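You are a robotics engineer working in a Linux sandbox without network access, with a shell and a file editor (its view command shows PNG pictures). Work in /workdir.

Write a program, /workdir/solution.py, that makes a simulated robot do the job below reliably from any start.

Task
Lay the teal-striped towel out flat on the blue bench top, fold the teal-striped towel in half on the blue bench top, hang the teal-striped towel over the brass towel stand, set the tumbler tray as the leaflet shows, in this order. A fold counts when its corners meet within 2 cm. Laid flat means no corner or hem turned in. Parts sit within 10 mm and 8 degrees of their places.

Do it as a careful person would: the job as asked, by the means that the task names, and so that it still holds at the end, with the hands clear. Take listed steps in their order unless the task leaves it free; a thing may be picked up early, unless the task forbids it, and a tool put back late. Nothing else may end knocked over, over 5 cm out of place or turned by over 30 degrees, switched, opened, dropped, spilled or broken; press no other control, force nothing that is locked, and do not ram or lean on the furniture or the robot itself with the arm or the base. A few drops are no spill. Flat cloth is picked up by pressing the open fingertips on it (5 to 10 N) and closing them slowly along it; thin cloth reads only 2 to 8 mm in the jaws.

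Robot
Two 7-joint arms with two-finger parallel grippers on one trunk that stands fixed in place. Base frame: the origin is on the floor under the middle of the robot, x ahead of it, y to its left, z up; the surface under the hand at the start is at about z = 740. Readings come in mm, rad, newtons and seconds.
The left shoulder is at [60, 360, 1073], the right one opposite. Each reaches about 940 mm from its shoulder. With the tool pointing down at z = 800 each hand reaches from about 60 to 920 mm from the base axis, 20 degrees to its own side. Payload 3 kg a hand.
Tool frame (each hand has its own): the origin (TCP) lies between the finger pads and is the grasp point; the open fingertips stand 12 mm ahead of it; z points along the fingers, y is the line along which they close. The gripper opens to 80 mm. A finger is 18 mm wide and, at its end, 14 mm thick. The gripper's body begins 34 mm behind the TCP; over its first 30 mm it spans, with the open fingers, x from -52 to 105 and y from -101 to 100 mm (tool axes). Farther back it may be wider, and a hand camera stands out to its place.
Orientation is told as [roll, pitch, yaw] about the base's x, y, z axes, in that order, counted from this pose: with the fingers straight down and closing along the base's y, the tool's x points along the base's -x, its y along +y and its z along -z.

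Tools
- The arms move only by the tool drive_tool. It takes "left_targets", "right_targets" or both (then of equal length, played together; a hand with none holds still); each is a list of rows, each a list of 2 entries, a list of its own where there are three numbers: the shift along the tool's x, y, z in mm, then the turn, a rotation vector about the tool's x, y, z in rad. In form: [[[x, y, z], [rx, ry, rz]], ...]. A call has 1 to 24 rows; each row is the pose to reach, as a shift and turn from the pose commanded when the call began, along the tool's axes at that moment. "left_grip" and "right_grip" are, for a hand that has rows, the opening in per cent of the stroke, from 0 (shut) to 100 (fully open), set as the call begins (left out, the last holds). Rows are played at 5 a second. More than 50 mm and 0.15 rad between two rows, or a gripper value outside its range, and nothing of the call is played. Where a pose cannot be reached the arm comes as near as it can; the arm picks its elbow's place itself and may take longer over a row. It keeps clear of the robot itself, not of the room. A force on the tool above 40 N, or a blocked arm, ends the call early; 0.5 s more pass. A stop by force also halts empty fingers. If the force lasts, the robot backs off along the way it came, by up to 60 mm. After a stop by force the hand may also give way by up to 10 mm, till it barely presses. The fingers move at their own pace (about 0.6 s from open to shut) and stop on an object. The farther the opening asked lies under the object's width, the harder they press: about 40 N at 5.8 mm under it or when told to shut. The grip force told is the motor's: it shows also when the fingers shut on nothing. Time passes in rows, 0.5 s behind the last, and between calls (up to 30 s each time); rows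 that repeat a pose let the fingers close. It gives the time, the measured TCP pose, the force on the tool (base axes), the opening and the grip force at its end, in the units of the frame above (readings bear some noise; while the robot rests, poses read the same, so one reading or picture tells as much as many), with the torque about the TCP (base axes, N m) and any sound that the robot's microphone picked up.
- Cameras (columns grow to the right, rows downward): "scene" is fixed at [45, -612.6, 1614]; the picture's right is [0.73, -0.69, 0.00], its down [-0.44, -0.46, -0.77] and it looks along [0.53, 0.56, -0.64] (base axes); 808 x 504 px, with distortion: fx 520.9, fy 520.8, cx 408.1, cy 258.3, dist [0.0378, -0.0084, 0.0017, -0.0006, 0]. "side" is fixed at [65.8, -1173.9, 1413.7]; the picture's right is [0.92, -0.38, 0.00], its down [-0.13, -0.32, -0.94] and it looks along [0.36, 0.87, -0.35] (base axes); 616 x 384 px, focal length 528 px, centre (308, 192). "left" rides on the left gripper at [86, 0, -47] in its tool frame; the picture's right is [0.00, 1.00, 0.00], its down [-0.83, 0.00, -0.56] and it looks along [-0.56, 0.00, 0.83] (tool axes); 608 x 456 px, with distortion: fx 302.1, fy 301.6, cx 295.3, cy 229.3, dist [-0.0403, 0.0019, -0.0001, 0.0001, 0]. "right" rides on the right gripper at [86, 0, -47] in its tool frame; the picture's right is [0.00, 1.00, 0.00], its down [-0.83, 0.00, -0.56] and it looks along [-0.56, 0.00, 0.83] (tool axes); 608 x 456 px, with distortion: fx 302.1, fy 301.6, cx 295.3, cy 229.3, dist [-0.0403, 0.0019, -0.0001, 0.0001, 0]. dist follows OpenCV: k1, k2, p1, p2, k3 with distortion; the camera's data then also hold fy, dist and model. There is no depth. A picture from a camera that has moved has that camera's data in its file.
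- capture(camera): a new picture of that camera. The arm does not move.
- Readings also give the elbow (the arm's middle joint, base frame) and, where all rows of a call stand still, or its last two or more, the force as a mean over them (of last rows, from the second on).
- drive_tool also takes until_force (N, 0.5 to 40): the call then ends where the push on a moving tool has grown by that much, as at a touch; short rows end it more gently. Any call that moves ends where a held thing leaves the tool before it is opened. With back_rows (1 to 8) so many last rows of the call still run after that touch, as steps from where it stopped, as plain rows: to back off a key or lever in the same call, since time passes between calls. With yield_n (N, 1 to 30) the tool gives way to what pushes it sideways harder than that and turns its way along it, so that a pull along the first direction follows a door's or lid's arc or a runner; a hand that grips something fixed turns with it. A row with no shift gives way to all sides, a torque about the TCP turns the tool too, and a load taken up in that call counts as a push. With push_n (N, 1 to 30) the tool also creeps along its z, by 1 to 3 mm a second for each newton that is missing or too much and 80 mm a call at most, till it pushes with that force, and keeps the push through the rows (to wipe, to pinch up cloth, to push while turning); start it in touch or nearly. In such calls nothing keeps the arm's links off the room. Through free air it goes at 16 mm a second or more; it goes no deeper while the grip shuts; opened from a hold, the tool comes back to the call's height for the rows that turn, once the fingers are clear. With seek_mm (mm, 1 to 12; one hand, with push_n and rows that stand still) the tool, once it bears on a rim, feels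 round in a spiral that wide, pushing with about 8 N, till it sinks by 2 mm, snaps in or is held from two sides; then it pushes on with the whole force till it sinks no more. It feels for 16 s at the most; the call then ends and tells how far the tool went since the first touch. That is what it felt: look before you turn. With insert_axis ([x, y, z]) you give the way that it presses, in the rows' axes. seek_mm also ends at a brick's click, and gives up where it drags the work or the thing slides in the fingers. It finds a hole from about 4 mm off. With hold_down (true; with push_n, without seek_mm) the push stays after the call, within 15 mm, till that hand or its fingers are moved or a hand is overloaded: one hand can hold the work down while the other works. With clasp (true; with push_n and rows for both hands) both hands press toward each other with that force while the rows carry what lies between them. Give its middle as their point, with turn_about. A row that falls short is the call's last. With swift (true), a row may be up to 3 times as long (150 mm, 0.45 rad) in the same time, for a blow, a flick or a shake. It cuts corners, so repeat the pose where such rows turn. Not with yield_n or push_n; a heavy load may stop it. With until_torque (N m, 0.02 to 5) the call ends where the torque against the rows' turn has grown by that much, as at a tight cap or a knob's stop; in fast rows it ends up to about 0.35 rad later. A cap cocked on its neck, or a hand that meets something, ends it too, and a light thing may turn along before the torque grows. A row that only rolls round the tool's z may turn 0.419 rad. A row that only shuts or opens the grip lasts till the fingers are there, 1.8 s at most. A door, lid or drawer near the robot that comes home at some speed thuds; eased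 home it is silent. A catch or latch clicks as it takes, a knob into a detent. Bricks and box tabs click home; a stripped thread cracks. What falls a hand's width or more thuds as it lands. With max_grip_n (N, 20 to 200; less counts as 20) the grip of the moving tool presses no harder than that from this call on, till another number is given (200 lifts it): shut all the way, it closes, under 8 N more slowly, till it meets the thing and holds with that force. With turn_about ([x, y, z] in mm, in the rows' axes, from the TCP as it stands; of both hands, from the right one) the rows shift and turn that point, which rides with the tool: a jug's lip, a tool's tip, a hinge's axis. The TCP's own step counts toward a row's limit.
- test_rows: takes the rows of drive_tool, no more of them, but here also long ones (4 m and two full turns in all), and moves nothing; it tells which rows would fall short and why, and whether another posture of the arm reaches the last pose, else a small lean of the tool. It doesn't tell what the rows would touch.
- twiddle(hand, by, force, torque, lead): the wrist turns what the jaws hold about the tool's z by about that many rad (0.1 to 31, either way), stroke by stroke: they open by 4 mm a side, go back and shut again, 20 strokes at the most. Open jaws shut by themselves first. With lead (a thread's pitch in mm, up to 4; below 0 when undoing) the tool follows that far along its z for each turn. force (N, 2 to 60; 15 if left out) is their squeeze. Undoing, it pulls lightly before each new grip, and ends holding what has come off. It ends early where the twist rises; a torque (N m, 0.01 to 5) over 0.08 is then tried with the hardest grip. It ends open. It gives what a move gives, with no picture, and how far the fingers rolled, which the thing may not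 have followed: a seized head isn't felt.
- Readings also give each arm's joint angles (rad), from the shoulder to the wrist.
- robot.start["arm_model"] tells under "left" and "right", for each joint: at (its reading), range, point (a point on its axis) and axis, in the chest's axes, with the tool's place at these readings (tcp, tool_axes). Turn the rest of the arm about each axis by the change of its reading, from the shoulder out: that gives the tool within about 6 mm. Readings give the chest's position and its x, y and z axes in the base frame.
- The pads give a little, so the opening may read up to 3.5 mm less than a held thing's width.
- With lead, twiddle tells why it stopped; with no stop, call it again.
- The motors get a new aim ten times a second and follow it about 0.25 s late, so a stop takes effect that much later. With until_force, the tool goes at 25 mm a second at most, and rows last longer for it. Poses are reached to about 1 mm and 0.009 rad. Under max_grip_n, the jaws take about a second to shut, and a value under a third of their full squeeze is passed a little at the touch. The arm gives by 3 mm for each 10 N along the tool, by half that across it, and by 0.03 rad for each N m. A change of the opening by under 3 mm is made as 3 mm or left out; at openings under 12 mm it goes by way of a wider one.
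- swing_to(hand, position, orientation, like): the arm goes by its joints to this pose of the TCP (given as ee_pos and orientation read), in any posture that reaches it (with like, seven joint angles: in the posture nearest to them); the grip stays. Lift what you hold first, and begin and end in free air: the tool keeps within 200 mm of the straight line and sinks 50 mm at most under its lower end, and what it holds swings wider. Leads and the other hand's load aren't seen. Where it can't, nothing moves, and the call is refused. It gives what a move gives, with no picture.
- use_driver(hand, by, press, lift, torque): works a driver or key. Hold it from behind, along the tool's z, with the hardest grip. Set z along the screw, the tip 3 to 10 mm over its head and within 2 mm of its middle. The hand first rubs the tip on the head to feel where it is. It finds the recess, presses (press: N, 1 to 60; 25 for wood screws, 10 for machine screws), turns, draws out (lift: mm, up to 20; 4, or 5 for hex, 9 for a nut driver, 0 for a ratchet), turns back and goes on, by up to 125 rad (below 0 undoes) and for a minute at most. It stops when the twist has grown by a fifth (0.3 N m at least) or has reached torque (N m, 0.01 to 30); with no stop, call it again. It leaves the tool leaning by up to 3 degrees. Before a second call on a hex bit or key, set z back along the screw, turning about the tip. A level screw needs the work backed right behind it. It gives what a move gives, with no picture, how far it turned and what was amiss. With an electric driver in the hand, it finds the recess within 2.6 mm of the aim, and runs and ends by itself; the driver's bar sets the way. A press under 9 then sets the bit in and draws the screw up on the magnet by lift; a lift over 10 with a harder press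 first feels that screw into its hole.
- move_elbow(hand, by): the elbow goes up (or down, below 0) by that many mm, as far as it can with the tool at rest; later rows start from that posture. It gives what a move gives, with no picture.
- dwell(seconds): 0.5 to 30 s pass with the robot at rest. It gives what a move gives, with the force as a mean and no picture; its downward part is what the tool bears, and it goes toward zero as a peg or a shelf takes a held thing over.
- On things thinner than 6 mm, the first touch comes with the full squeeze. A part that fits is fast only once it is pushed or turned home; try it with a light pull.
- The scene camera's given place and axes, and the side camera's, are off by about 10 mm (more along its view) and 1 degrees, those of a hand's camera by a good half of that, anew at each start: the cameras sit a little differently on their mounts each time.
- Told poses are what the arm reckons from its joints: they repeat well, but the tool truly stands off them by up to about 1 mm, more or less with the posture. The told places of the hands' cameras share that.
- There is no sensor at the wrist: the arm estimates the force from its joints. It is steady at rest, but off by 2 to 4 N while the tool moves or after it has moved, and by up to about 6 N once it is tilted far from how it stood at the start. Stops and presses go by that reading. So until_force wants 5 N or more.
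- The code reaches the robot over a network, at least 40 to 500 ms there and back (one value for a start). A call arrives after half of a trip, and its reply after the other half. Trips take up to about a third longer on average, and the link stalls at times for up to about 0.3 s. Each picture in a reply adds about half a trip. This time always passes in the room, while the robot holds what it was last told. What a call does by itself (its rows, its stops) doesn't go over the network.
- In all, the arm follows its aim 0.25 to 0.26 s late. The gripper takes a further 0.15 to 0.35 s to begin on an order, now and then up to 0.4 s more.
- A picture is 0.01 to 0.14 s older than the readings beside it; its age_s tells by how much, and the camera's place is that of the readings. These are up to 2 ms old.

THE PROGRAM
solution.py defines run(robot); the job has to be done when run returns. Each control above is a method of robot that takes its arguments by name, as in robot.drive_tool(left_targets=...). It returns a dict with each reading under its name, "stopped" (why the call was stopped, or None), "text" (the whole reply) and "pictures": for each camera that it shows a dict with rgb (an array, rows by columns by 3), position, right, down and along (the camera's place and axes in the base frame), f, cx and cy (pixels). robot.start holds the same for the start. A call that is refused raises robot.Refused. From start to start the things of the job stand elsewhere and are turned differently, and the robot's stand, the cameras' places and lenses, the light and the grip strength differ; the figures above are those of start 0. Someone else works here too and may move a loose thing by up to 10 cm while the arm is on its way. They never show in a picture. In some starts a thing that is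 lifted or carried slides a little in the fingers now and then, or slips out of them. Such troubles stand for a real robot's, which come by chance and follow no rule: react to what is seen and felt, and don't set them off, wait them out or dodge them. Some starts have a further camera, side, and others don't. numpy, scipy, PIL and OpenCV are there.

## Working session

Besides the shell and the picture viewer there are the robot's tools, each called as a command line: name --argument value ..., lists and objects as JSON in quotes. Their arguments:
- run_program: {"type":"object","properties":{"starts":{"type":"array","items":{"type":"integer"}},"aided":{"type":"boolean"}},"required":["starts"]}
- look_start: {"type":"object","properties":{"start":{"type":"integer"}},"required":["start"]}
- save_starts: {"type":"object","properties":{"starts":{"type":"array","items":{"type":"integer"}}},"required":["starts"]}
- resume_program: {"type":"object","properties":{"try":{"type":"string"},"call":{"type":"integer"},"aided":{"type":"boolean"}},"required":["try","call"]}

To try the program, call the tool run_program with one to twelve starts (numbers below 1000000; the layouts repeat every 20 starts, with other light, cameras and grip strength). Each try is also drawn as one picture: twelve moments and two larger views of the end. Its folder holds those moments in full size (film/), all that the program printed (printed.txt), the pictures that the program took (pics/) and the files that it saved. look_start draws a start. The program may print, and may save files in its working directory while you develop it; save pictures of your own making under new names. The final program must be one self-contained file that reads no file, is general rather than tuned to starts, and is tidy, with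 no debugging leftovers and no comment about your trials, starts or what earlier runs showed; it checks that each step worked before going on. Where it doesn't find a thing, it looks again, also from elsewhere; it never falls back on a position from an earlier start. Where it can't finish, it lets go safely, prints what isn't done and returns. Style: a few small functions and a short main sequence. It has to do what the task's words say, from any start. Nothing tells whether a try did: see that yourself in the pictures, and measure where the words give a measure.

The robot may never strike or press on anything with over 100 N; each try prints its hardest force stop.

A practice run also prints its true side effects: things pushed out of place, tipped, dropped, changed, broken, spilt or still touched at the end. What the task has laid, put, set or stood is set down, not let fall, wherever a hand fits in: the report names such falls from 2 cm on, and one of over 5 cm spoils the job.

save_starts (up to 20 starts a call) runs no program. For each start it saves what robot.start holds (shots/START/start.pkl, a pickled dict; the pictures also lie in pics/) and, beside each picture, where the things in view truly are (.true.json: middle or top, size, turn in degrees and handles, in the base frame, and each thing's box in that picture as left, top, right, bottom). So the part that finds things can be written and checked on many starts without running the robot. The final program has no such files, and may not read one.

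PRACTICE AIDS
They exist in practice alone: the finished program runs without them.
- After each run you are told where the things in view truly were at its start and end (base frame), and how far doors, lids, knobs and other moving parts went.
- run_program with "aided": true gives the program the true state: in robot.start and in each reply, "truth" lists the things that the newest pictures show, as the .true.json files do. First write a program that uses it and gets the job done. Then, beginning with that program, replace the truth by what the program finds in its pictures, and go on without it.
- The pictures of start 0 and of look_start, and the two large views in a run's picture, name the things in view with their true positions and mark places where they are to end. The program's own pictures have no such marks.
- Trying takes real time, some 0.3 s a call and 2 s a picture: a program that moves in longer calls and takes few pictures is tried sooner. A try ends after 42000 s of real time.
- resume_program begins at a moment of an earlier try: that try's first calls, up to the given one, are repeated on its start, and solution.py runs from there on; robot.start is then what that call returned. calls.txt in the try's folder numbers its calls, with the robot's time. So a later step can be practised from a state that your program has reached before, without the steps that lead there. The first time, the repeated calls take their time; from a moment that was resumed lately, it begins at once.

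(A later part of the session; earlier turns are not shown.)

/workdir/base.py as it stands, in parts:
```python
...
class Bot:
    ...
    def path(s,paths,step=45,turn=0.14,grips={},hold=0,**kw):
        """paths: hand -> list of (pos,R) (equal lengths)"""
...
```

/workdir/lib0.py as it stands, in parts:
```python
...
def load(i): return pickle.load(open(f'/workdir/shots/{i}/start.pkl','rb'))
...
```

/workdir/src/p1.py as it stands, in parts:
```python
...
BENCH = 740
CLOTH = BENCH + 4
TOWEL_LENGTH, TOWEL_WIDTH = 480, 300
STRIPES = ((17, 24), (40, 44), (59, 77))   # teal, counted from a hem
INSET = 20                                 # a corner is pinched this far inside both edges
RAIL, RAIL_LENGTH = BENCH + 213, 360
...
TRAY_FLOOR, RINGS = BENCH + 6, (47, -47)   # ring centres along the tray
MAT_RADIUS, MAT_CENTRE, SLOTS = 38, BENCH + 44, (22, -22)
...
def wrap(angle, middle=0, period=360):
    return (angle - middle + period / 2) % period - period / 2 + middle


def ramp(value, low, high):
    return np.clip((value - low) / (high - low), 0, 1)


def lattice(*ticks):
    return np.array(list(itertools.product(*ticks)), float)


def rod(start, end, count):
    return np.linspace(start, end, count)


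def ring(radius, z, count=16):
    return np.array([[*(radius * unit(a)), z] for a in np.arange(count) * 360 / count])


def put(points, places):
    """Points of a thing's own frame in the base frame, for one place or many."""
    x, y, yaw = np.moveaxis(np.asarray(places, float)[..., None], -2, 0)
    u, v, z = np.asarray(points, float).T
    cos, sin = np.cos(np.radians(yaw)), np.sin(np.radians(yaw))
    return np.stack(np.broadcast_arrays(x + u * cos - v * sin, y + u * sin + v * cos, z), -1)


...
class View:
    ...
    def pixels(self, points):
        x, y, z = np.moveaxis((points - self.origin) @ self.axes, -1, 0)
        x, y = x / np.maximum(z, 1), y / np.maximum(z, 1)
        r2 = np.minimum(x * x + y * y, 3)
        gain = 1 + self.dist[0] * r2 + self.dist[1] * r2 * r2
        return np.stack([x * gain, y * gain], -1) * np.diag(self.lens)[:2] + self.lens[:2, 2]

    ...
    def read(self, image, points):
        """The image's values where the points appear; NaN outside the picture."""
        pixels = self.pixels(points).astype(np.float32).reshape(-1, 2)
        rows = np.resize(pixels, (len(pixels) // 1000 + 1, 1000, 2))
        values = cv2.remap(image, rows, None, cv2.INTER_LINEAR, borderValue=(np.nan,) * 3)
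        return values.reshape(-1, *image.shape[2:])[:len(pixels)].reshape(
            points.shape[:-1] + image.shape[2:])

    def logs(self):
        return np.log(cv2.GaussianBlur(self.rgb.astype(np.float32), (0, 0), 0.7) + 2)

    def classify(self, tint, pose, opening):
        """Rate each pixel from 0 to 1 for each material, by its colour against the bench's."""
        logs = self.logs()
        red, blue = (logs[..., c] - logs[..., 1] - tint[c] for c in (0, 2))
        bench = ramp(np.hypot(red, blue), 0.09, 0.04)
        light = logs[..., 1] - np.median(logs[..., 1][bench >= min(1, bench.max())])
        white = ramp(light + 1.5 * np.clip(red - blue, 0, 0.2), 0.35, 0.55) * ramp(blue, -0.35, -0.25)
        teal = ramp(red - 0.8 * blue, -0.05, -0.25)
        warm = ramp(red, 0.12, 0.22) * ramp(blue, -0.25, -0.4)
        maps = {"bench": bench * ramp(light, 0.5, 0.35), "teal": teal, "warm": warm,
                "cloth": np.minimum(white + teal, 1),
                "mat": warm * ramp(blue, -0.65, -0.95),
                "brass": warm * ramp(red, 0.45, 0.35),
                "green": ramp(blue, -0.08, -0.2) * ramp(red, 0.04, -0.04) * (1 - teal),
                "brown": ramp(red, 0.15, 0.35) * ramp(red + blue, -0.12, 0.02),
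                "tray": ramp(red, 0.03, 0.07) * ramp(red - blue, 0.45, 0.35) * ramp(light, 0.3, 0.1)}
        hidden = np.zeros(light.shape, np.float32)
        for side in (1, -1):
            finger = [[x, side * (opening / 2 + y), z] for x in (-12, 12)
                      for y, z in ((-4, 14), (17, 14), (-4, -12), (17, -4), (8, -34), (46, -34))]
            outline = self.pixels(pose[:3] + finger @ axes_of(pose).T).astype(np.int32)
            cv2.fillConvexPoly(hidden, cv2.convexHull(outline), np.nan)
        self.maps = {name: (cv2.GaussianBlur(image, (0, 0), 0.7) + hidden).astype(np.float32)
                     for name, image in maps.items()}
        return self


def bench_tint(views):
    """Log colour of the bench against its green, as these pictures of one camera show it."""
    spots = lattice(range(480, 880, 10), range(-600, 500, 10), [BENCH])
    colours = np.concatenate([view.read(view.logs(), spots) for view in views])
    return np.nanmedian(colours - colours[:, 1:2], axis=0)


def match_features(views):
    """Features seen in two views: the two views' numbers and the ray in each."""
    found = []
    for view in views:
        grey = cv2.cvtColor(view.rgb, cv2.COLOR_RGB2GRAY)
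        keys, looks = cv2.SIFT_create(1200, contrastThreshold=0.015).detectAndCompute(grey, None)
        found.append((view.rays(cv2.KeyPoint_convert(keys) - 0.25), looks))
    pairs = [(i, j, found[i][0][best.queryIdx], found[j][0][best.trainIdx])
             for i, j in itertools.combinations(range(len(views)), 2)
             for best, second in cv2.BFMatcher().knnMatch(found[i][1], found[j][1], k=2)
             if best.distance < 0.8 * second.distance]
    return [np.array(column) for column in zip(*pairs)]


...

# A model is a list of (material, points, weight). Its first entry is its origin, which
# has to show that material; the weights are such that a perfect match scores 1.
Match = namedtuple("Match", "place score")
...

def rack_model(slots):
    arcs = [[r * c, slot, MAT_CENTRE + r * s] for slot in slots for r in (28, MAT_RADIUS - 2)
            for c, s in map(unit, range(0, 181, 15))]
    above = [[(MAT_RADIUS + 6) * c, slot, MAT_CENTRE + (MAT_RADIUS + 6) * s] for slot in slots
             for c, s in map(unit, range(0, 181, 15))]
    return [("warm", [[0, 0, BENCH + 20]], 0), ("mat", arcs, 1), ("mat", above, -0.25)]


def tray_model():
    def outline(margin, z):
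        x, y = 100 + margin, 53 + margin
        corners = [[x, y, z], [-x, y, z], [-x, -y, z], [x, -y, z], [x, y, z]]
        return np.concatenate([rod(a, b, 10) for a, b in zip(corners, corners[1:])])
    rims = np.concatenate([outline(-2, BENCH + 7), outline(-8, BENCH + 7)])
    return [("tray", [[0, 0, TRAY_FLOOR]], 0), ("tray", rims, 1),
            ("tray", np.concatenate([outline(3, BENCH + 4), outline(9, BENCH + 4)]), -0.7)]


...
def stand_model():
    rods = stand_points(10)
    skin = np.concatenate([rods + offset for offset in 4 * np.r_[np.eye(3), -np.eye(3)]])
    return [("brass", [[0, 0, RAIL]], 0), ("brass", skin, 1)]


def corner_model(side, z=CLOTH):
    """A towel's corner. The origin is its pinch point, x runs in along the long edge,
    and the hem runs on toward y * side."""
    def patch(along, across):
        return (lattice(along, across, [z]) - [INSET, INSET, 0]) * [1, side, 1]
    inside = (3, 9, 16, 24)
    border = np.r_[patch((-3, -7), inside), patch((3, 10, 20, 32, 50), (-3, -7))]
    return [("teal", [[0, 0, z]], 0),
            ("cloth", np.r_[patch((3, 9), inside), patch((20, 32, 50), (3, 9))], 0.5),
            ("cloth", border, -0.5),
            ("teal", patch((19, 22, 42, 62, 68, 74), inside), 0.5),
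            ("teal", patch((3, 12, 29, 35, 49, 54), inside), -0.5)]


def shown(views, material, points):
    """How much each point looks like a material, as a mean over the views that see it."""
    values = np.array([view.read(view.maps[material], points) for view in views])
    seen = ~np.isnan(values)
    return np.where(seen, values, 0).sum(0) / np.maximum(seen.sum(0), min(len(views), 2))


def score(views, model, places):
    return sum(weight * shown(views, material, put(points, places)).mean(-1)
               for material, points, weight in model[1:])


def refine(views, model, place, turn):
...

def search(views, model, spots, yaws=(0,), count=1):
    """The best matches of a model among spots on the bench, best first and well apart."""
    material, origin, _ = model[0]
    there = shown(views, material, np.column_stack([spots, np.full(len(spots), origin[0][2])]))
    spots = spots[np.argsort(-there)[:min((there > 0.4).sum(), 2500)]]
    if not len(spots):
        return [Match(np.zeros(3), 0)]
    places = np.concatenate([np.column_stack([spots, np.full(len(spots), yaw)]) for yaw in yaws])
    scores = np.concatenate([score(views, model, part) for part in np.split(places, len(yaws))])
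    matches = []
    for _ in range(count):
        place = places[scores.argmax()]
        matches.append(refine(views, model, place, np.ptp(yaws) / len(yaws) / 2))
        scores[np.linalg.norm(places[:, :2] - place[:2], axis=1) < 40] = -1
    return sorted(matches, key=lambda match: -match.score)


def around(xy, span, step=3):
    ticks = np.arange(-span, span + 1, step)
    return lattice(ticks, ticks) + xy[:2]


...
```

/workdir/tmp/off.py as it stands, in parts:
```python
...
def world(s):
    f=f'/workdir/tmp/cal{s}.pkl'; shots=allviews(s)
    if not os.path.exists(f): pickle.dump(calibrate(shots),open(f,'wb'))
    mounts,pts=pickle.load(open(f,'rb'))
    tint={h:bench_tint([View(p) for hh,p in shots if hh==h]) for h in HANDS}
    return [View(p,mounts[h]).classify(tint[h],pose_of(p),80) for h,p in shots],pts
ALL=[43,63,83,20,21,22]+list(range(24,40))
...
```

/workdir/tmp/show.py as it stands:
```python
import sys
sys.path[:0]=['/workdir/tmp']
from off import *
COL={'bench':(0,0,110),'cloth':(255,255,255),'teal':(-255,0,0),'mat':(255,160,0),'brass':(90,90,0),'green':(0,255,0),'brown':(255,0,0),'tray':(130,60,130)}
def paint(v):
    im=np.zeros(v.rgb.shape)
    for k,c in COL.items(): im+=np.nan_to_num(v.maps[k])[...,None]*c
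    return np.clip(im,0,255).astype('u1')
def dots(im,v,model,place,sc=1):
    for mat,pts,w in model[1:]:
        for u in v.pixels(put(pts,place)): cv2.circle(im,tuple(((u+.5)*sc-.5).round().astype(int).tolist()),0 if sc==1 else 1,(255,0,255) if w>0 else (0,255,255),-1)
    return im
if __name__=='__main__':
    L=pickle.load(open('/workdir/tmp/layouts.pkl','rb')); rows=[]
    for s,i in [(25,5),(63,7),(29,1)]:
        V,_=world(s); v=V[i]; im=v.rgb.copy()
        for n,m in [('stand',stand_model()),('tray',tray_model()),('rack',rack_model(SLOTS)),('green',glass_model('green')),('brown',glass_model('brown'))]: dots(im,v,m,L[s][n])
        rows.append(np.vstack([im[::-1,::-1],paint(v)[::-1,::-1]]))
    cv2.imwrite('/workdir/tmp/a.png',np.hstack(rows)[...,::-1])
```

View /workdir/tmp/a.png

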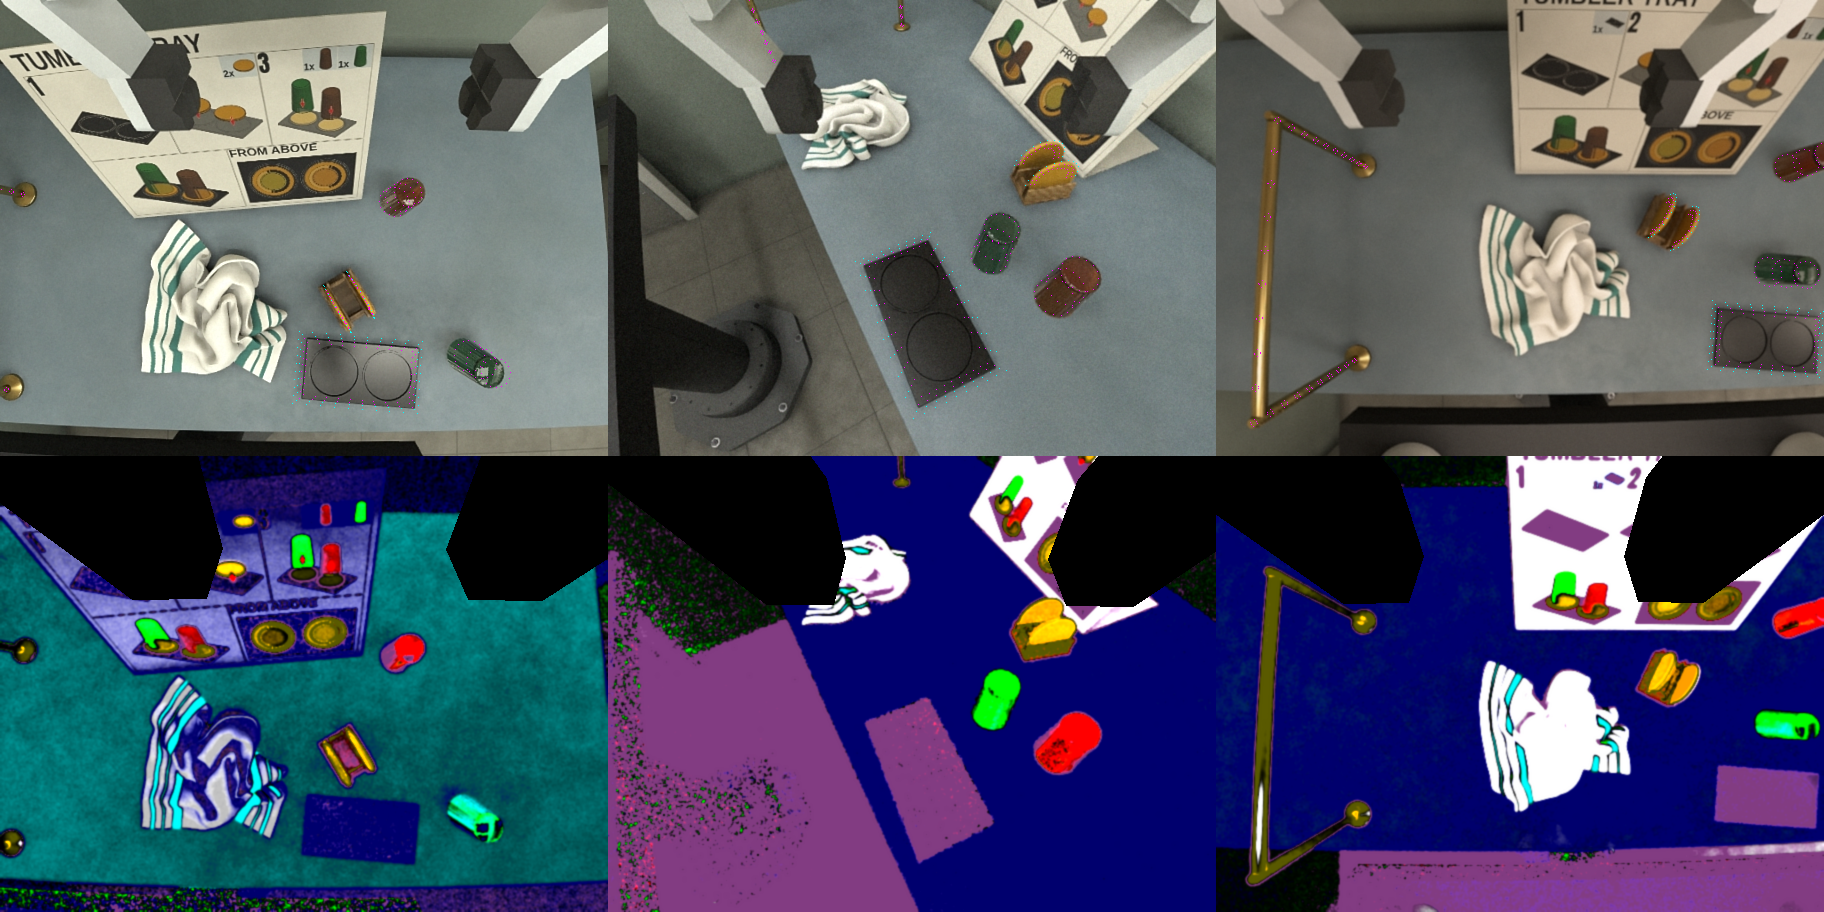

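```bash
cd /workdir && python - <<'E'
import re
s=open('src/p1.py').read()
old=s[s.index('def bench_tint'):s.index('def match_features')]
new='''def bench_tint(views):
    """Log colour of the bench against its green: the bluest wide area in one camera's pictures."""
    spots = lattice(range(250, 900, 10), range(-600, 500, 10), [BENCH])
    colours = np.concatenate([view.read(view.logs(), spots) for view in views])
    colours = (colours - colours[:, 1:2])[~np.isnan(colours[:, 0])]
    blueness = colours[:, 2] - colours[:, 0]
    return np.median(colours[abs(blueness - np.percentile(blueness, 85)) < 0.06], axis=0)


'''
s=s.replace(old,new)
open('src/p1.py','w').write(s)
E
cat > tmp/dims.py <<'E'
import sys
sys.path[:0]=['/workdir/tmp']
from off import *
import p1
from scipy.optimize import minimize
L=pickle.load(open('/workdir/tmp/layouts.pkl','rb'))
for s in [43,63,83,29,25,33]:
    V,_=world(s); V6=[V[i] for i in (1,2,3,5,6,7)]
    def f(x):
        p1.RAIL,p1.RAIL_LENGTH=x[3],x[4]; return -score(V6,p1.stand_model(),x[:3])
    x0=np.r_[L[s]['stand'],953,360]; r=minimize(f,x0,method='Nelder-Mead',options=dict(initial_simplex=np.r_[[x0],x0+np.diag([3,3,1,5,5])]))
    def g(x):
        p1.MAT_CENTRE,p1.MAT_RADIUS=x[3],x[5]; return -score(V6,p1.rack_model((x[4],-x[4])),x[:3])
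    x0=np.r_[L[s]['rack'],784,22,38]; q=minimize(g,x0,method='Nelder-Mead',options=dict(initial_simplex=np.r_[[x0],x0+np.diag([3,3,3,3,2,2])]))
    print(s,r.x,round(-r.fun,2),q.x,round(-q.fun,2))
V,_=world(63)
from show import *
p1.MAT_CENTRE,p1.MAT_RADIUS=784,38
ims=[]
for i in (3,5,6,7):
    v=V[i]; c=v.pixels(np.array([831,-220,790.])).astype(int); row=[]
    for im in (v.rgb,paint(v)):
        im=cv2.resize(im,None,fx=4,fy=4,interpolation=cv2.INTER_CUBIC)
        for m in ([838,-199,-18],[824,-241,-18]):
            for u in v.pixels(put([[38*c_,0,784+38*s_] for c_,s_ in map(unit,range(0,360,10))],m)): cv2.circle(im,tuple(((u+.5)*4-.5).round().astype(int).tolist()),1,(255,0,255),-1)
        im=cv2.copyMakeBorder(im,200,200,200,200,0); row.append(im[c[1]*4:c[1]*4+400,c[0]*4:c[0]*4+400][::-1,::-1])
    ims.append(np.vstack(row))
cv2.imwrite('tmp/a.png',np.hstack(ims)[...,::-1])
E
python tmp/dims.py
```

```text
43 [711.3 409.9  -0.1 950.9 360.9] 0.63 [ 831.7 -221.3  -17.6  784.5   21.9   33.5] 0.91
63 [711.  412.4  -0.2 945.5 360. ] 0.62 [ 832.4 -219.9  -18.   782.2   21.9   33.5] 0.91
83 [709.  409.6  -0.2 953.5 357.8] 0.59 [ 829.4 -218.4  -18.1  784.6   21.8   33.2] 0.91
29 [457.6 462.8  -1.4 952.4 361.4] 0.7 [ 524.  -101.1  -27.4  783.2   21.8   34.1] 0.93
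25 [457.1 260.2  -0.4 953.9 359.4] 0.7 [ 450.7 -353.    30.4  786.9   21.3   34.6] 0.83
33 [609.8 411.4  -0.4 951.9 360.7] 0.7 [ 629.1 -200.7    1.4  782.1   22.3   34.6] 0.9
```

View /workdir/tmp/a.png

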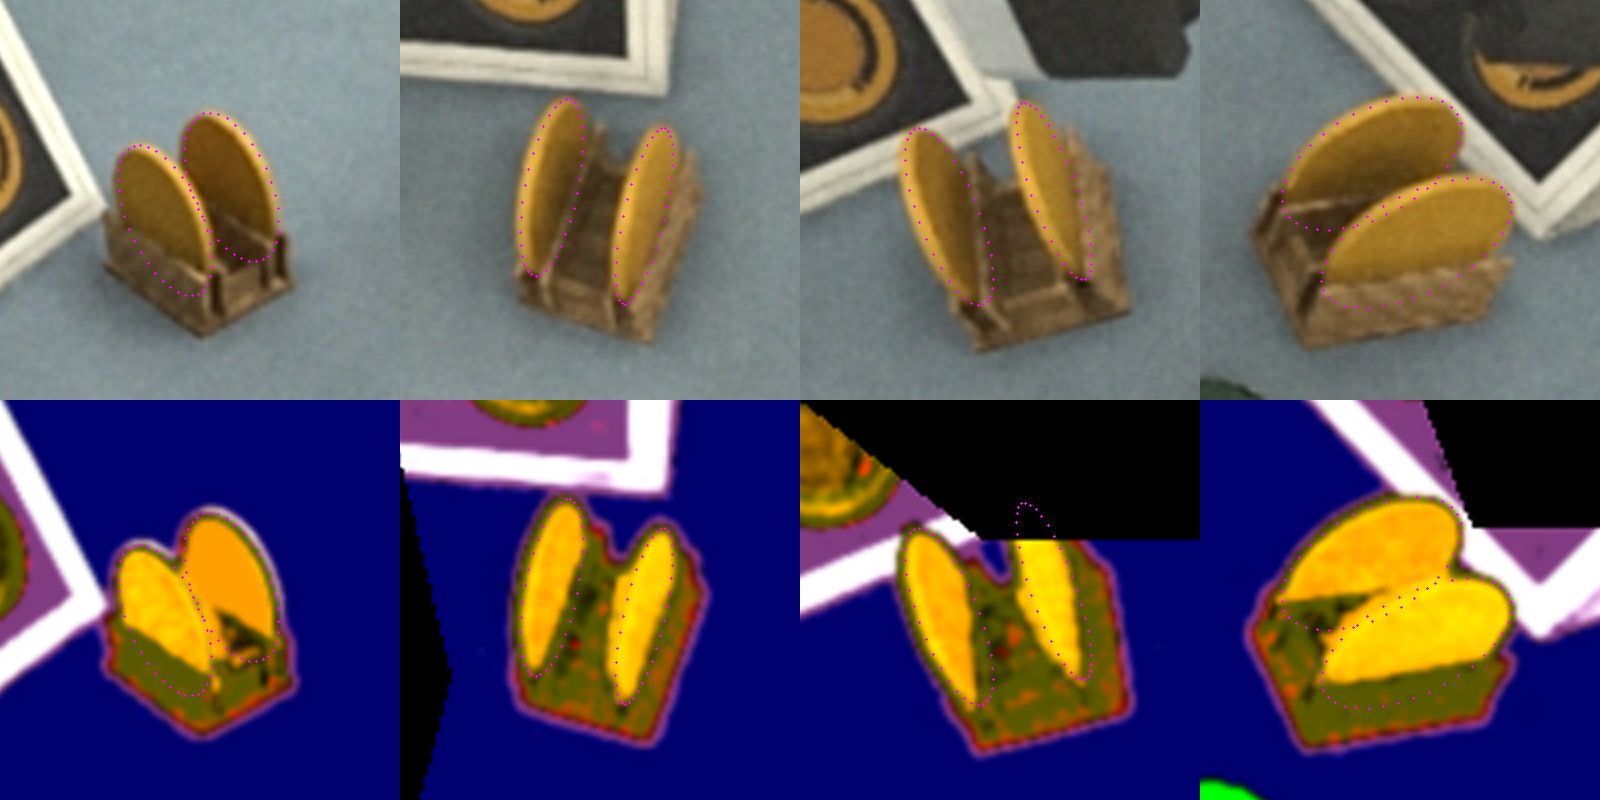

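```bash
cd /workdir && python - <<'E'
s=open('src/p1.py').read()
def rep(a,b,new):
    global s
    i=s.index(a); j=s.index(b,i); s=s[:i]+new+s[j:]
rep('def rack_model','def tray_model','''def rack_model(slots):
    def arcs(*radii):
        return [[r * c, slot, MAT_CENTRE + r * s] for slot in slots for r in radii
                for c, s in map(unit, range(0, 181, 18))]
    return [("warm", [[0, 0, BENCH + 20]], 0), ("mat", arcs(27, 31, 35), 1), ("mat", arcs(39, 43), -0.4)]


''')
rep('def corner_model','def shown','''def corner_model(side, z=CLOTH):
    """A towel's corner. The origin is its pinch point, x runs in along the long edge,
    and the hem runs on toward y * side."""
    def patch(along, across=(3, 9, 16, 24)):
        return (lattice(along, across, [z]) - [INSET, INSET, 0]) * [1, side, 1]
    return [("teal", patch([68], [12]), 0),
            ("cloth", np.r_[patch((3, 9)), patch((20, 32, 50, 68), (3, 9))], 0.5),
            ("cloth", np.r_[patch((-3, -7)), patch((3, 10, 20, 32, 50, 68), (-3, -7))], -0.5),
            ("stripe", patch((19, 22, 42, 63, 73)), 0.5),
            ("stripe", patch((5, 11, 29, 35, 51, 84)), -0.5)]


''')
rep('def search','def around','''def search(views, model, spots, yaws=(0,), count=1):
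    """The best matches of a model whose landmark is at one of the spots, best first."""
    material, (landmark,), _ = model[0]
    there = shown(views, material, np.column_stack([spots, np.full(len(spots), landmark[2])]))
    spots = spots[np.argsort(-there)[:min((there > 0.4).sum(), 2500)]]
    if not len(spots):
        return [Match(np.zeros(3), 0)]
    places = [np.column_stack([spots - put([landmark], [0, 0, yaw])[0, :2], np.full(len(spots), yaw)])
              for yaw in yaws]
    scores = np.concatenate([score(views, model, part) for part in places])
    places, matches = np.concatenate(places), []
    for _ in range(count):
        place = places[scores.argmax()]
        matches.append(refine(views, model, place, np.ptp(yaws) / len(yaws) / 2))
        scores[np.linalg.norm(places[:, :2] - place[:2], axis=1) < 50] = -1
    return sorted(matches, key=lambda match: -match.score)


''')
s=s.replace('''"teal": teal, "warm": warm,
''','''"teal": teal, "warm": warm,
                "stripe": ramp(red - 0.8 * blue, 0.12, -0.05),
''')
s=s.replace('''Its first entry is its origin, which
# has to show that material; the weights''','''Its first entry is a landmark that
# has to show that material; the weights''')
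open('src/p1.py','w').write(s)
E
cat > tmp/corn.py <<'E'
import sys
sys.path[:0]=['/workdir/tmp']
from show import *
def orth(v,c,half,res,img=None,z=CLOTH):
    t=np.arange(half,-half,-res); X,Y=np.meshgrid(c[0]+t,c[1]+t,indexing='ij')
    uv=v.pixels(np.stack([X,Y,np.full_like(X,z)],-1)).astype('f4')
    return cv2.remap(v.rgb if img is None else img,uv,None,cv2.INTER_LINEAR)
def mark(im,c,half,res,m,side):
    P=put(np.array([[30,-20,0],[-20,-20,0],[-20,10,0]])*[1,side,1],m.place)[:,:2]; q=((c+half-P)/res)[:,::-1].round().astype(np.int32)
    col=(255,0,0) if side>0 else (255,0,255); cv2.polylines(im,[q],False,col,1); cv2.putText(im,'%.2f'%m.score,tuple((q[1]+[-15,12]).tolist()),0,.45,col,1)
if __name__=='__main__':
  L=pickle.load(open('/workdir/tmp/layouts.pkl','rb')); ims=[]
  for s in ALL[2:]:
    V,_=world(s); f=L[s]['front']; c=np.array([f+190,L[s]['stand'][1]-340.]); vs=[V[1]]
    im=orth(V[1],c,210,1.2); t=time.time()
    for side in (1,-1):
        for m in search(vs,corner_model(side),around(c,210),range(0,360,10),3):
            if m.score>.4: mark(im,c,210,1.2,m,side)
    cv2.putText(im,str(s),(5,20),0,.7,(255,255,0),2); ims.append(im)
  print(time.time()-t)
  cv2.imwrite('/workdir/tmp/a.png',np.vstack([np.hstack(ims[i:i+5]) for i in range(0,20,5)])[...,::-1])
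E
python tmp/off.py | cut -c1-200 | awk 'NR<=3||NR==8||NR==12'; python tmp/corn.py
```

```text
43 466 leaf [929. -37.  -6.] 210 [710.5 408.7   0. ] 0.72 [ 548.5 -314.3   85.1] 0.77 [ 830.6 -221.2  -17.3] 0.79 [ 676.6 -288.8] 0.59 [ 718.4 -386. ] 0.64 t 0.2 3.1
63 466 leaf [930. -32.  -6.] 221 [710.2 410.1   0. ] 0.79 [ 549.1 -313.3   84.8] 0.77 [ 830.5 -219.9  -17.4] 0.78 [ 676.1 -288.9] 0.57 [ 718.3 -384.3] 0.61 t 0.2 3.3
83 464 leaf [926. -35.  -6.] 215 [709.7 410.3  -0.2] 0.79 [ 546.8 -312.3   84.7] 0.78 [ 828.5 -218.5  -17.8] 0.81 [ 675.1 -286.3] 0.57 [ 716.1 -382.8] 0.62 t 0.1 3.4
25 218 leaf [ 608. -170.    5.] 222 [457.  260.1  -0.6] 0.70 [ 321.5 -376.4   85.3] 0.73 [ 450.  -353.3   30.4] 0.75 [ 350.5 -560.7] 0.58 [ 624.8 -445.1] 0.64 t 0.1 2.5
29 216 leaf [615. -31.  -0.] 220 [463.3 460.2   1.7] 0.70 [ 304.8 -293.2   83.7] 0.74 [ 523.6 -101.3  -27.6] 0.84 [ 437.8 -308.5] 0.52 [ 630.7 -360.5] 0.65 t 0.1 2.9
0.12257647514343262
```

View /workdir/tmp/a.png

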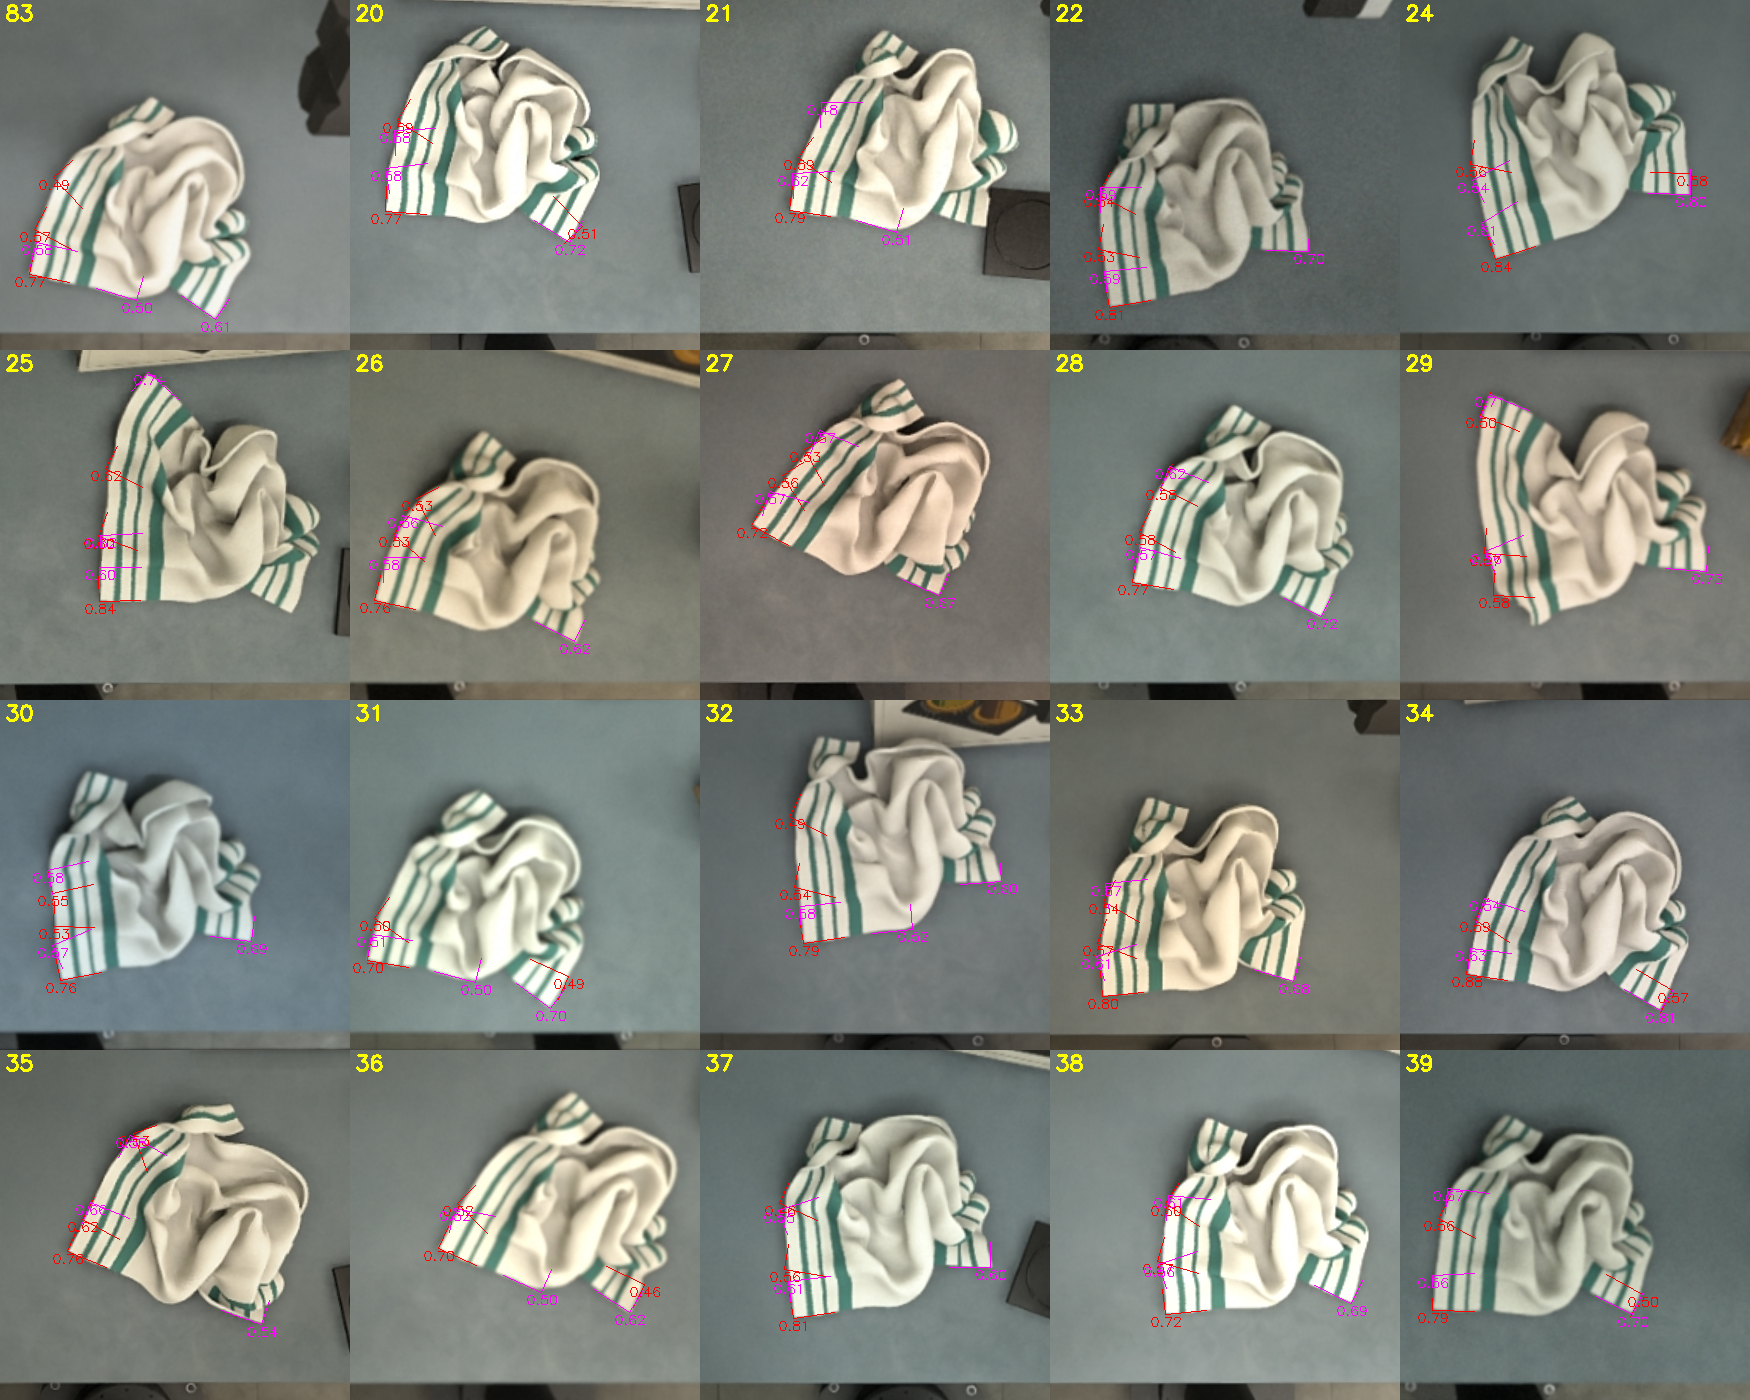

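```bash
cd /workdir && python - <<'E'
s=open('src/p1.py').read()
i=s.index('# A model is a list'); j=s.index('def search')
s=s[:i]+'''# A model has a landmark, which must show its material, and cues: each is a material,
# points of the thing that show it and points beside the thing that do not.
Model = namedtuple("Model", "material landmark cues")
Match = namedtuple("Match", "place score")


def glass_points(margin=0):
    return np.concatenate([ring(r + margin, BENCH + z) for r, z in ((29, 2), (27, 42), (24, 84))])


def glass_model(colour):
    return Model(colour, [0, 0, BENCH + 42], [(colour, glass_points(-3), None)])


def mat_arcs(slots, *radii):
    return np.array([[r * c, slot, MAT_CENTRE + r * s] for slot in slots for r in radii
                     for c, s in map(unit, range(0, 181, 18))]).reshape(-1, 3)


def rack_model(slots):
    return Model("warm", [0, 0, BENCH + 20], [("mat", mat_arcs(slots, 27, 31, 35), mat_arcs(slots, 39, 43))])


def mat_model(z):
    return Model("mat", [0, 0, z], [("mat", np.r_[ring(31, z), ring(35, z)], np.r_[ring(39, z), ring(43, z)])])


def outline(half_x, half_y, z, count=10):
    corners = [[half_x * i, half_y * j, z] for i, j in ((1, 1), (-1, 1), (-1, -1), (1, -1), (1, 1))]
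    return np.concatenate([rod(a, b, count) for a, b in zip(corners, corners[1:])])


def tray_model():
    def rims(z, *margins):
        return np.concatenate([outline(100 + m, 53 + m, z) for m in margins])
    return Model("tray", [0, 0, TRAY_FLOOR], [("tray", rims(BENCH + 7, -2, -8), rims(BENCH + 4, 3, 9))])


def stand_points(count):
    ends = [[-RAIL_LENGTH / 2, 0, RAIL], [RAIL_LENGTH / 2, 0, RAIL]]
    return np.concatenate([rod(*ends, count)] + [rod(end, [*end[:2], BENCH + 5], count) for end in ends])


def stand_model():
    skin = np.concatenate([stand_points(10) + offset for offset in 4 * np.r_[np.eye(3), -np.eye(3)]])
    return Model("brass", [0, 0, RAIL], [("brass", skin, None)])


def patch(side, along, across=(3, 9, 16), z=CLOTH):
    """Points of the towel, given from a corner along its long edge and across, in the frame
    of that corner's pinch point: x runs in along the long edge, the hem toward y * side."""
    return (lattice(along, across, [z]) - [INSET, INSET, 0]) * [1, side, 1]


def stripe_cue(side, across, z=CLOTH):
    return "stripe", patch(side, (19, 22, 42, 63, 73), across, z), patch(side, (5, 11, 29, 35, 51), across, z)


def edge_cues(side, z=CLOTH):
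    along = (3, 10, 20, 32, 50)
    return [("cloth", patch(side, (3, 9), z=z), patch(side, (-3, -7), z=z)),
            ("cloth", patch(side, along, (3, 9), z), patch(side, along, (-3, -7), z))]


def corner_model(side):
    return Model("teal", patch(side, [68], [10])[0], edge_cues(side) + [stripe_cue(side, (3, 9, 16))])


def crease_model(side):
    return Model("cloth", [0, 0, CLOTH + 8], edge_cues(side, CLOTH + 8))


def shown(views, material, points):
    """How much each point looks like a material, as a mean over the views that see it."""
    values = np.array([view.read(view.maps[material], points) for view in views])
    seen = ~np.isnan(values)
    return np.where(seen, values, 0).sum(0) / np.maximum(seen.sum(0), min(len(views), 2))


def score(views, cues, places):
    """From 0 to 1; every cue has to fit for a high score."""
    def level(material, points):
        return 0 if points is None else shown(views, material, put(points, places)).mean(-1)
    contrasts = [level(material, on) - level(material, off) for material, on, off in cues]
    return (np.mean(contrasts, axis=0) + np.min(contrasts, axis=0)) / 2


def refine(views, cues, place, turn):
    steps = lattice((0, -1, 1), (0, -1, 1), (0, -1, 1)) * [3, 3, turn]
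    for shrink in 0.85 ** np.arange(16):
        trials = place + steps * shrink
        scores = score(views, cues, trials)
        place = trials[scores.argmax()]
    return Match(place, scores.max())


'''+s[j:]
i=s.index('def search'); j=s.index('def around')
s=s[:i]+'''def search(views, model, spots, yaws=(0,), count=1):
    """The best matches of a model whose landmark is at one of the spots, best first."""
    there = shown(views, model.material, np.column_stack([spots, np.full(len(spots), model.landmark[2])]))
    spots = spots[np.argsort(-there)[:min((there > 0.4).sum(), 2500)]]
    if not len(spots):
        return [Match(np.zeros(3), 0)]
    places = [np.column_stack([spots - put([model.landmark], [0, 0, yaw])[0, :2], np.full(len(spots), yaw)])
              for yaw in yaws]
    scores = np.concatenate([score(views, model.cues, part) for part in places])
    places, matches = np.concatenate(places), []
    for _ in range(count):
        place = places[scores.argmax()]
        matches.append(refine(views, model.cues, place, np.ptp(yaws) / len(yaws) / 2))
        scores[np.linalg.norm(places[:, :2] - place[:2], axis=1) < 50] = -1
    return sorted(matches, key=lambda match: -match.score)


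'''+s[j:]
s=s.replace("STRIPES = ((17, 24), (40, 44), (59, 77))   # teal, counted from a hem\n","")
open('src/p1.py','w').write(s)
t=open('tmp/show.py').read()
t=t.replace("for mat,pts,w in model[1:]:","for pts,w in [(p,w) for c in model.cues for p,w in((c[1],1),(c[2],-1)) if p is not None]:")
open('tmp/show.py','w').write(t)
t=open('tmp/corn.py').read()
t=t.replace("if m.score>.4: mark(im,c,210,1.2,m,side)","if m.score>.3: out.append('%+d:%.2f/%.2f@%d,%d,%d'%(side,m.score,score(vs,[('stripe',patch(side,(19,22),(30,38,46)),patch(side,(9,32),(30,38,46)))],m.place),*(m.place[:2]-c),wrap(m.place[2])))").replace("t=time.time()\n","t=time.time(); out=[]\n").replace("    cv2.putText(im,str(s)","    print(s,*out); cv2.putText(im,str(s)")
open('tmp/corn.py','w').write(t)
E
python tmp/off.py | cut -c1-200 | awk 'NR<=3||NR==8||NR==12'; python tmp/corn.py
```

```text
43 466 leaf [929. -37.  -6.] 210 [710.5 408.7   0. ] 0.72 [ 548.6 -314.4   84.7] 0.77 [ 831.  -220.9  -17.8] 0.66 [ 677.1 -289.4] 0.62 [ 718.6 -386.2] 0.68 t 0.2 3.1
63 466 leaf [930. -32.  -6.] 221 [710.2 410.1   0. ] 0.79 [ 548.9 -313.2   84.7] 0.76 [ 831.  -219.3  -18.8] 0.67 [ 676.4 -289. ] 0.62 [ 718.9 -384.4] 0.66 t 0.2 3.2
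83 464 leaf [926. -35.  -6.] 215 [709.7 410.3  -0.2] 0.79 [ 546.8 -312.3   84.7] 0.78 [ 828.6 -218.2  -18.3] 0.68 [ 675.3 -286.8] 0.61 [ 716.4 -383.2] 0.67 t 0.1 3.1
25 218 leaf [ 608. -170.    5.] 222 [457.  260.1  -0.6] 0.70 [ 321.4 -376.5   85.3] 0.72 [ 450.  -353.2   29.3] 0.55 [ 350.6 -560.5] 0.64 [ 624.9 -445.4] 0.69 t 0.1 2.4
29 216 leaf [615. -31.  -0.] 220 [463.3 460.2   1.7] 0.70 [ 304.7 -293.5   83.7] 0.73 [ 523.9 -101.5  -27.4] 0.71 [ 437.8 -308. ] 0.60 [ 630.9 -360.2] 0.70 t 0.1 2.8
83 +1:0.75/0.85@-103,152,-101 +1:0.44/-0.02@-155,-31,34 +1:0.43/-0.44@-32,129,-137 -1:0.58/0.16@-145,-43,52 -1:0.44/-0.05@-119,150,-74 -1:0.44/-0.40@-21,123,-90
20 +1:0.73/0.78@-24,147,-96 +1:0.46/-0.50@62,126,-128 +1:0.43/-0.00@135,81,-173 -1:0.71/0.59@-52,-46,58 -1:0.47/-0.32@72,124,-74 -1:0.47/-0.32@-10,142,-76
21 +1:0.79/0.62@-24,81,-95 +1:0.46/-0.47@47,51,-140 +1:0.39/-0.11@3,-129,7 -1:0.48/-0.37@70,41,-87 -1:0.48/-0.11@-22,-113,108 -1:0.47/-0.47@-18,75,-78
22 +1:0.82/0.77@-135,122,-81 +1:0.48/0.35@-53,-76,108 +1:0.44/-0.46@-58,127,-108 -1:0.71/0.45@-70,-79,90 -1:0.48/0.11@-31,127,-83 -1:0.44/0.03@-152,116,-59
24 +1:0.84/0.84@-75,83,-73 +1:0.44/-0.47@32,-110,44 +1:0.44/-0.47@11,98,-102 -1:0.82/0.45@-2,-118,88 -1:0.46/-0.36@-62,83,-54 -1:0.42/0.00@-47,-8,97
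25 +1:0.83/0.80@-70,71,-90 +1:0.46/-0.40@100,49,-129 +1:0.45/-0.56@45,60,-119 -1:0.77/0.40@155,30,-129 -1:0.49/-0.49@-22,66,-69 -1:0.48/-0.01@-86,67,-67
26 +1:0.74/0.57@-74,157,-102 +1:0.49/0.02@67,38,88 +1:0.43/0.22@3,121,-141 -1:0.63/0.15@-112,-49,63 -1:0.52/-0.24@17,109,-115 -1:0.51/0.02@89,37,93
27 +1:0.73/0.87@8,120,-125 +1:0.46/-0.46@60,74,-156 +1:0.40/-0.14@100,38,-157 -1:0.74/-0.02@-57,-65,69 -1:0.47/0.00@-35,39,55 -1:0.45/-0.41@14,111,-101
28 +1:0.76/0.86@-52,88,-100 +1:0.53/0.00@108,-29,78 +1:0.49/0.05@-96,-96,42 -1:0.70/0.50@-81,-107,63 -1:0.52/-0.29@45,52,-105 -1:0.45/-0.44@-9,76,-82
29 +1:0.57/-0.30@-67,74,-104 +1:0.48/-0.16@-17,85,-98 +1:0.41/-0.07@135,86,-129 -1:0.75/0.30@130,91,-111 -1:0.72/0.12@-33,-138,87 -1:0.41/-0.02@76,35,130
30 +1:0.76/0.59@-102,122,-79 +1:0.47/-0.32@-16,126,-107 +1:0.38/0.09@-67,-71,68 -1:0.70/0.48@-56,-73,82 -1:0.47/-0.37@-95,119,-60 -1:0.45/0.15@-1,128,-70
31 +1:0.70/0.60@-85,166,-101 +1:0.46/0.03@-140,-14,30 +1:0.44/-0.08@-15,135,-141 -1:0.71/0.43@-131,-25,53 -1:0.43/-0.25@-82,162,-79 -1:0.40/0.00@-103,71,73
32 +1:0.80/0.69@-58,70,-82 +1:0.43/0.04@-9,-128,74 +1:0.43/-0.21@37,74,-109 -1:0.62/-0.13@11,-129,94 -1:0.48/-0.38@26,74,-56 -1:0.44/-0.02@-73,63,-58
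33 +1:0.79/0.85@-123,129,-85 +1:0.47/-0.29@-36,119,-123 +1:0.44/-0.02@-116,-59,49 -1:0.70/0.28@-101,-69,70 -1:0.46/-0.41@-41,119,-70 -1:0.45/-0.05@-138,124,-60
34 +1:0.89/0.82@-102,107,-98 +1:0.46/-0.55@-34,84,-137 +1:0.40/-0.08@-142,-86,40 -1:0.83/0.66@-134,-94,62 -1:0.50/0.00@-46,-105,148 -1:0.46/0.00@-118,14,78
35 +1:0.75/0.11@-19,104,-108 +1:0.45/-0.57@40,69,-138 +1:0.44/0.08@100,18,-165 -1:0.56/-0.01@-92,-91,69 -1:0.46/-0.56@74,47,-110 -1:0.45/-0.07@-35,104,-91
36 +1:0.67/0.52@-18,78,-114 +1:0.47/0.00@-91,-106,38 +1:0.39/-0.39@48,36,-147 -1:0.65/-0.06@-77,-119,55 -1:0.46/-0.28@59,29,-104 -1:0.43/0.04@-53,-9,62
37 +1:0.80/0.72@-88,82,-82 +1:0.45/-0.48@-27,83,-109 +1:0.40/0.00@-69,-35,-40 -1:0.61/-0.24@-30,-119,89 -1:0.49/-0.39@-13,86,-56 -1:0.47/-0.02@-105,75,-60
38 +1:0.69/0.28@96,-2,79 +1:0.67/0.53@-84,55,-82 +1:0.47/-0.41@-16,51,-119 -1:0.66/0.26@-65,-142,67 -1:0.48/-0.42@19,45,-91 -1:0.45/-0.30@-61,53,-66
39 +1:0.78/0.63@-82,151,-91 +1:0.44/-0.33@2,137,-122 +1:0.43/0.03@-94,-49,43 -1:0.70/0.22@-79,-59,64 -1:0.47/-0.24@-73,147,-72 -1:0.47/0.20@23,133,-92
0.14083123207092285
```

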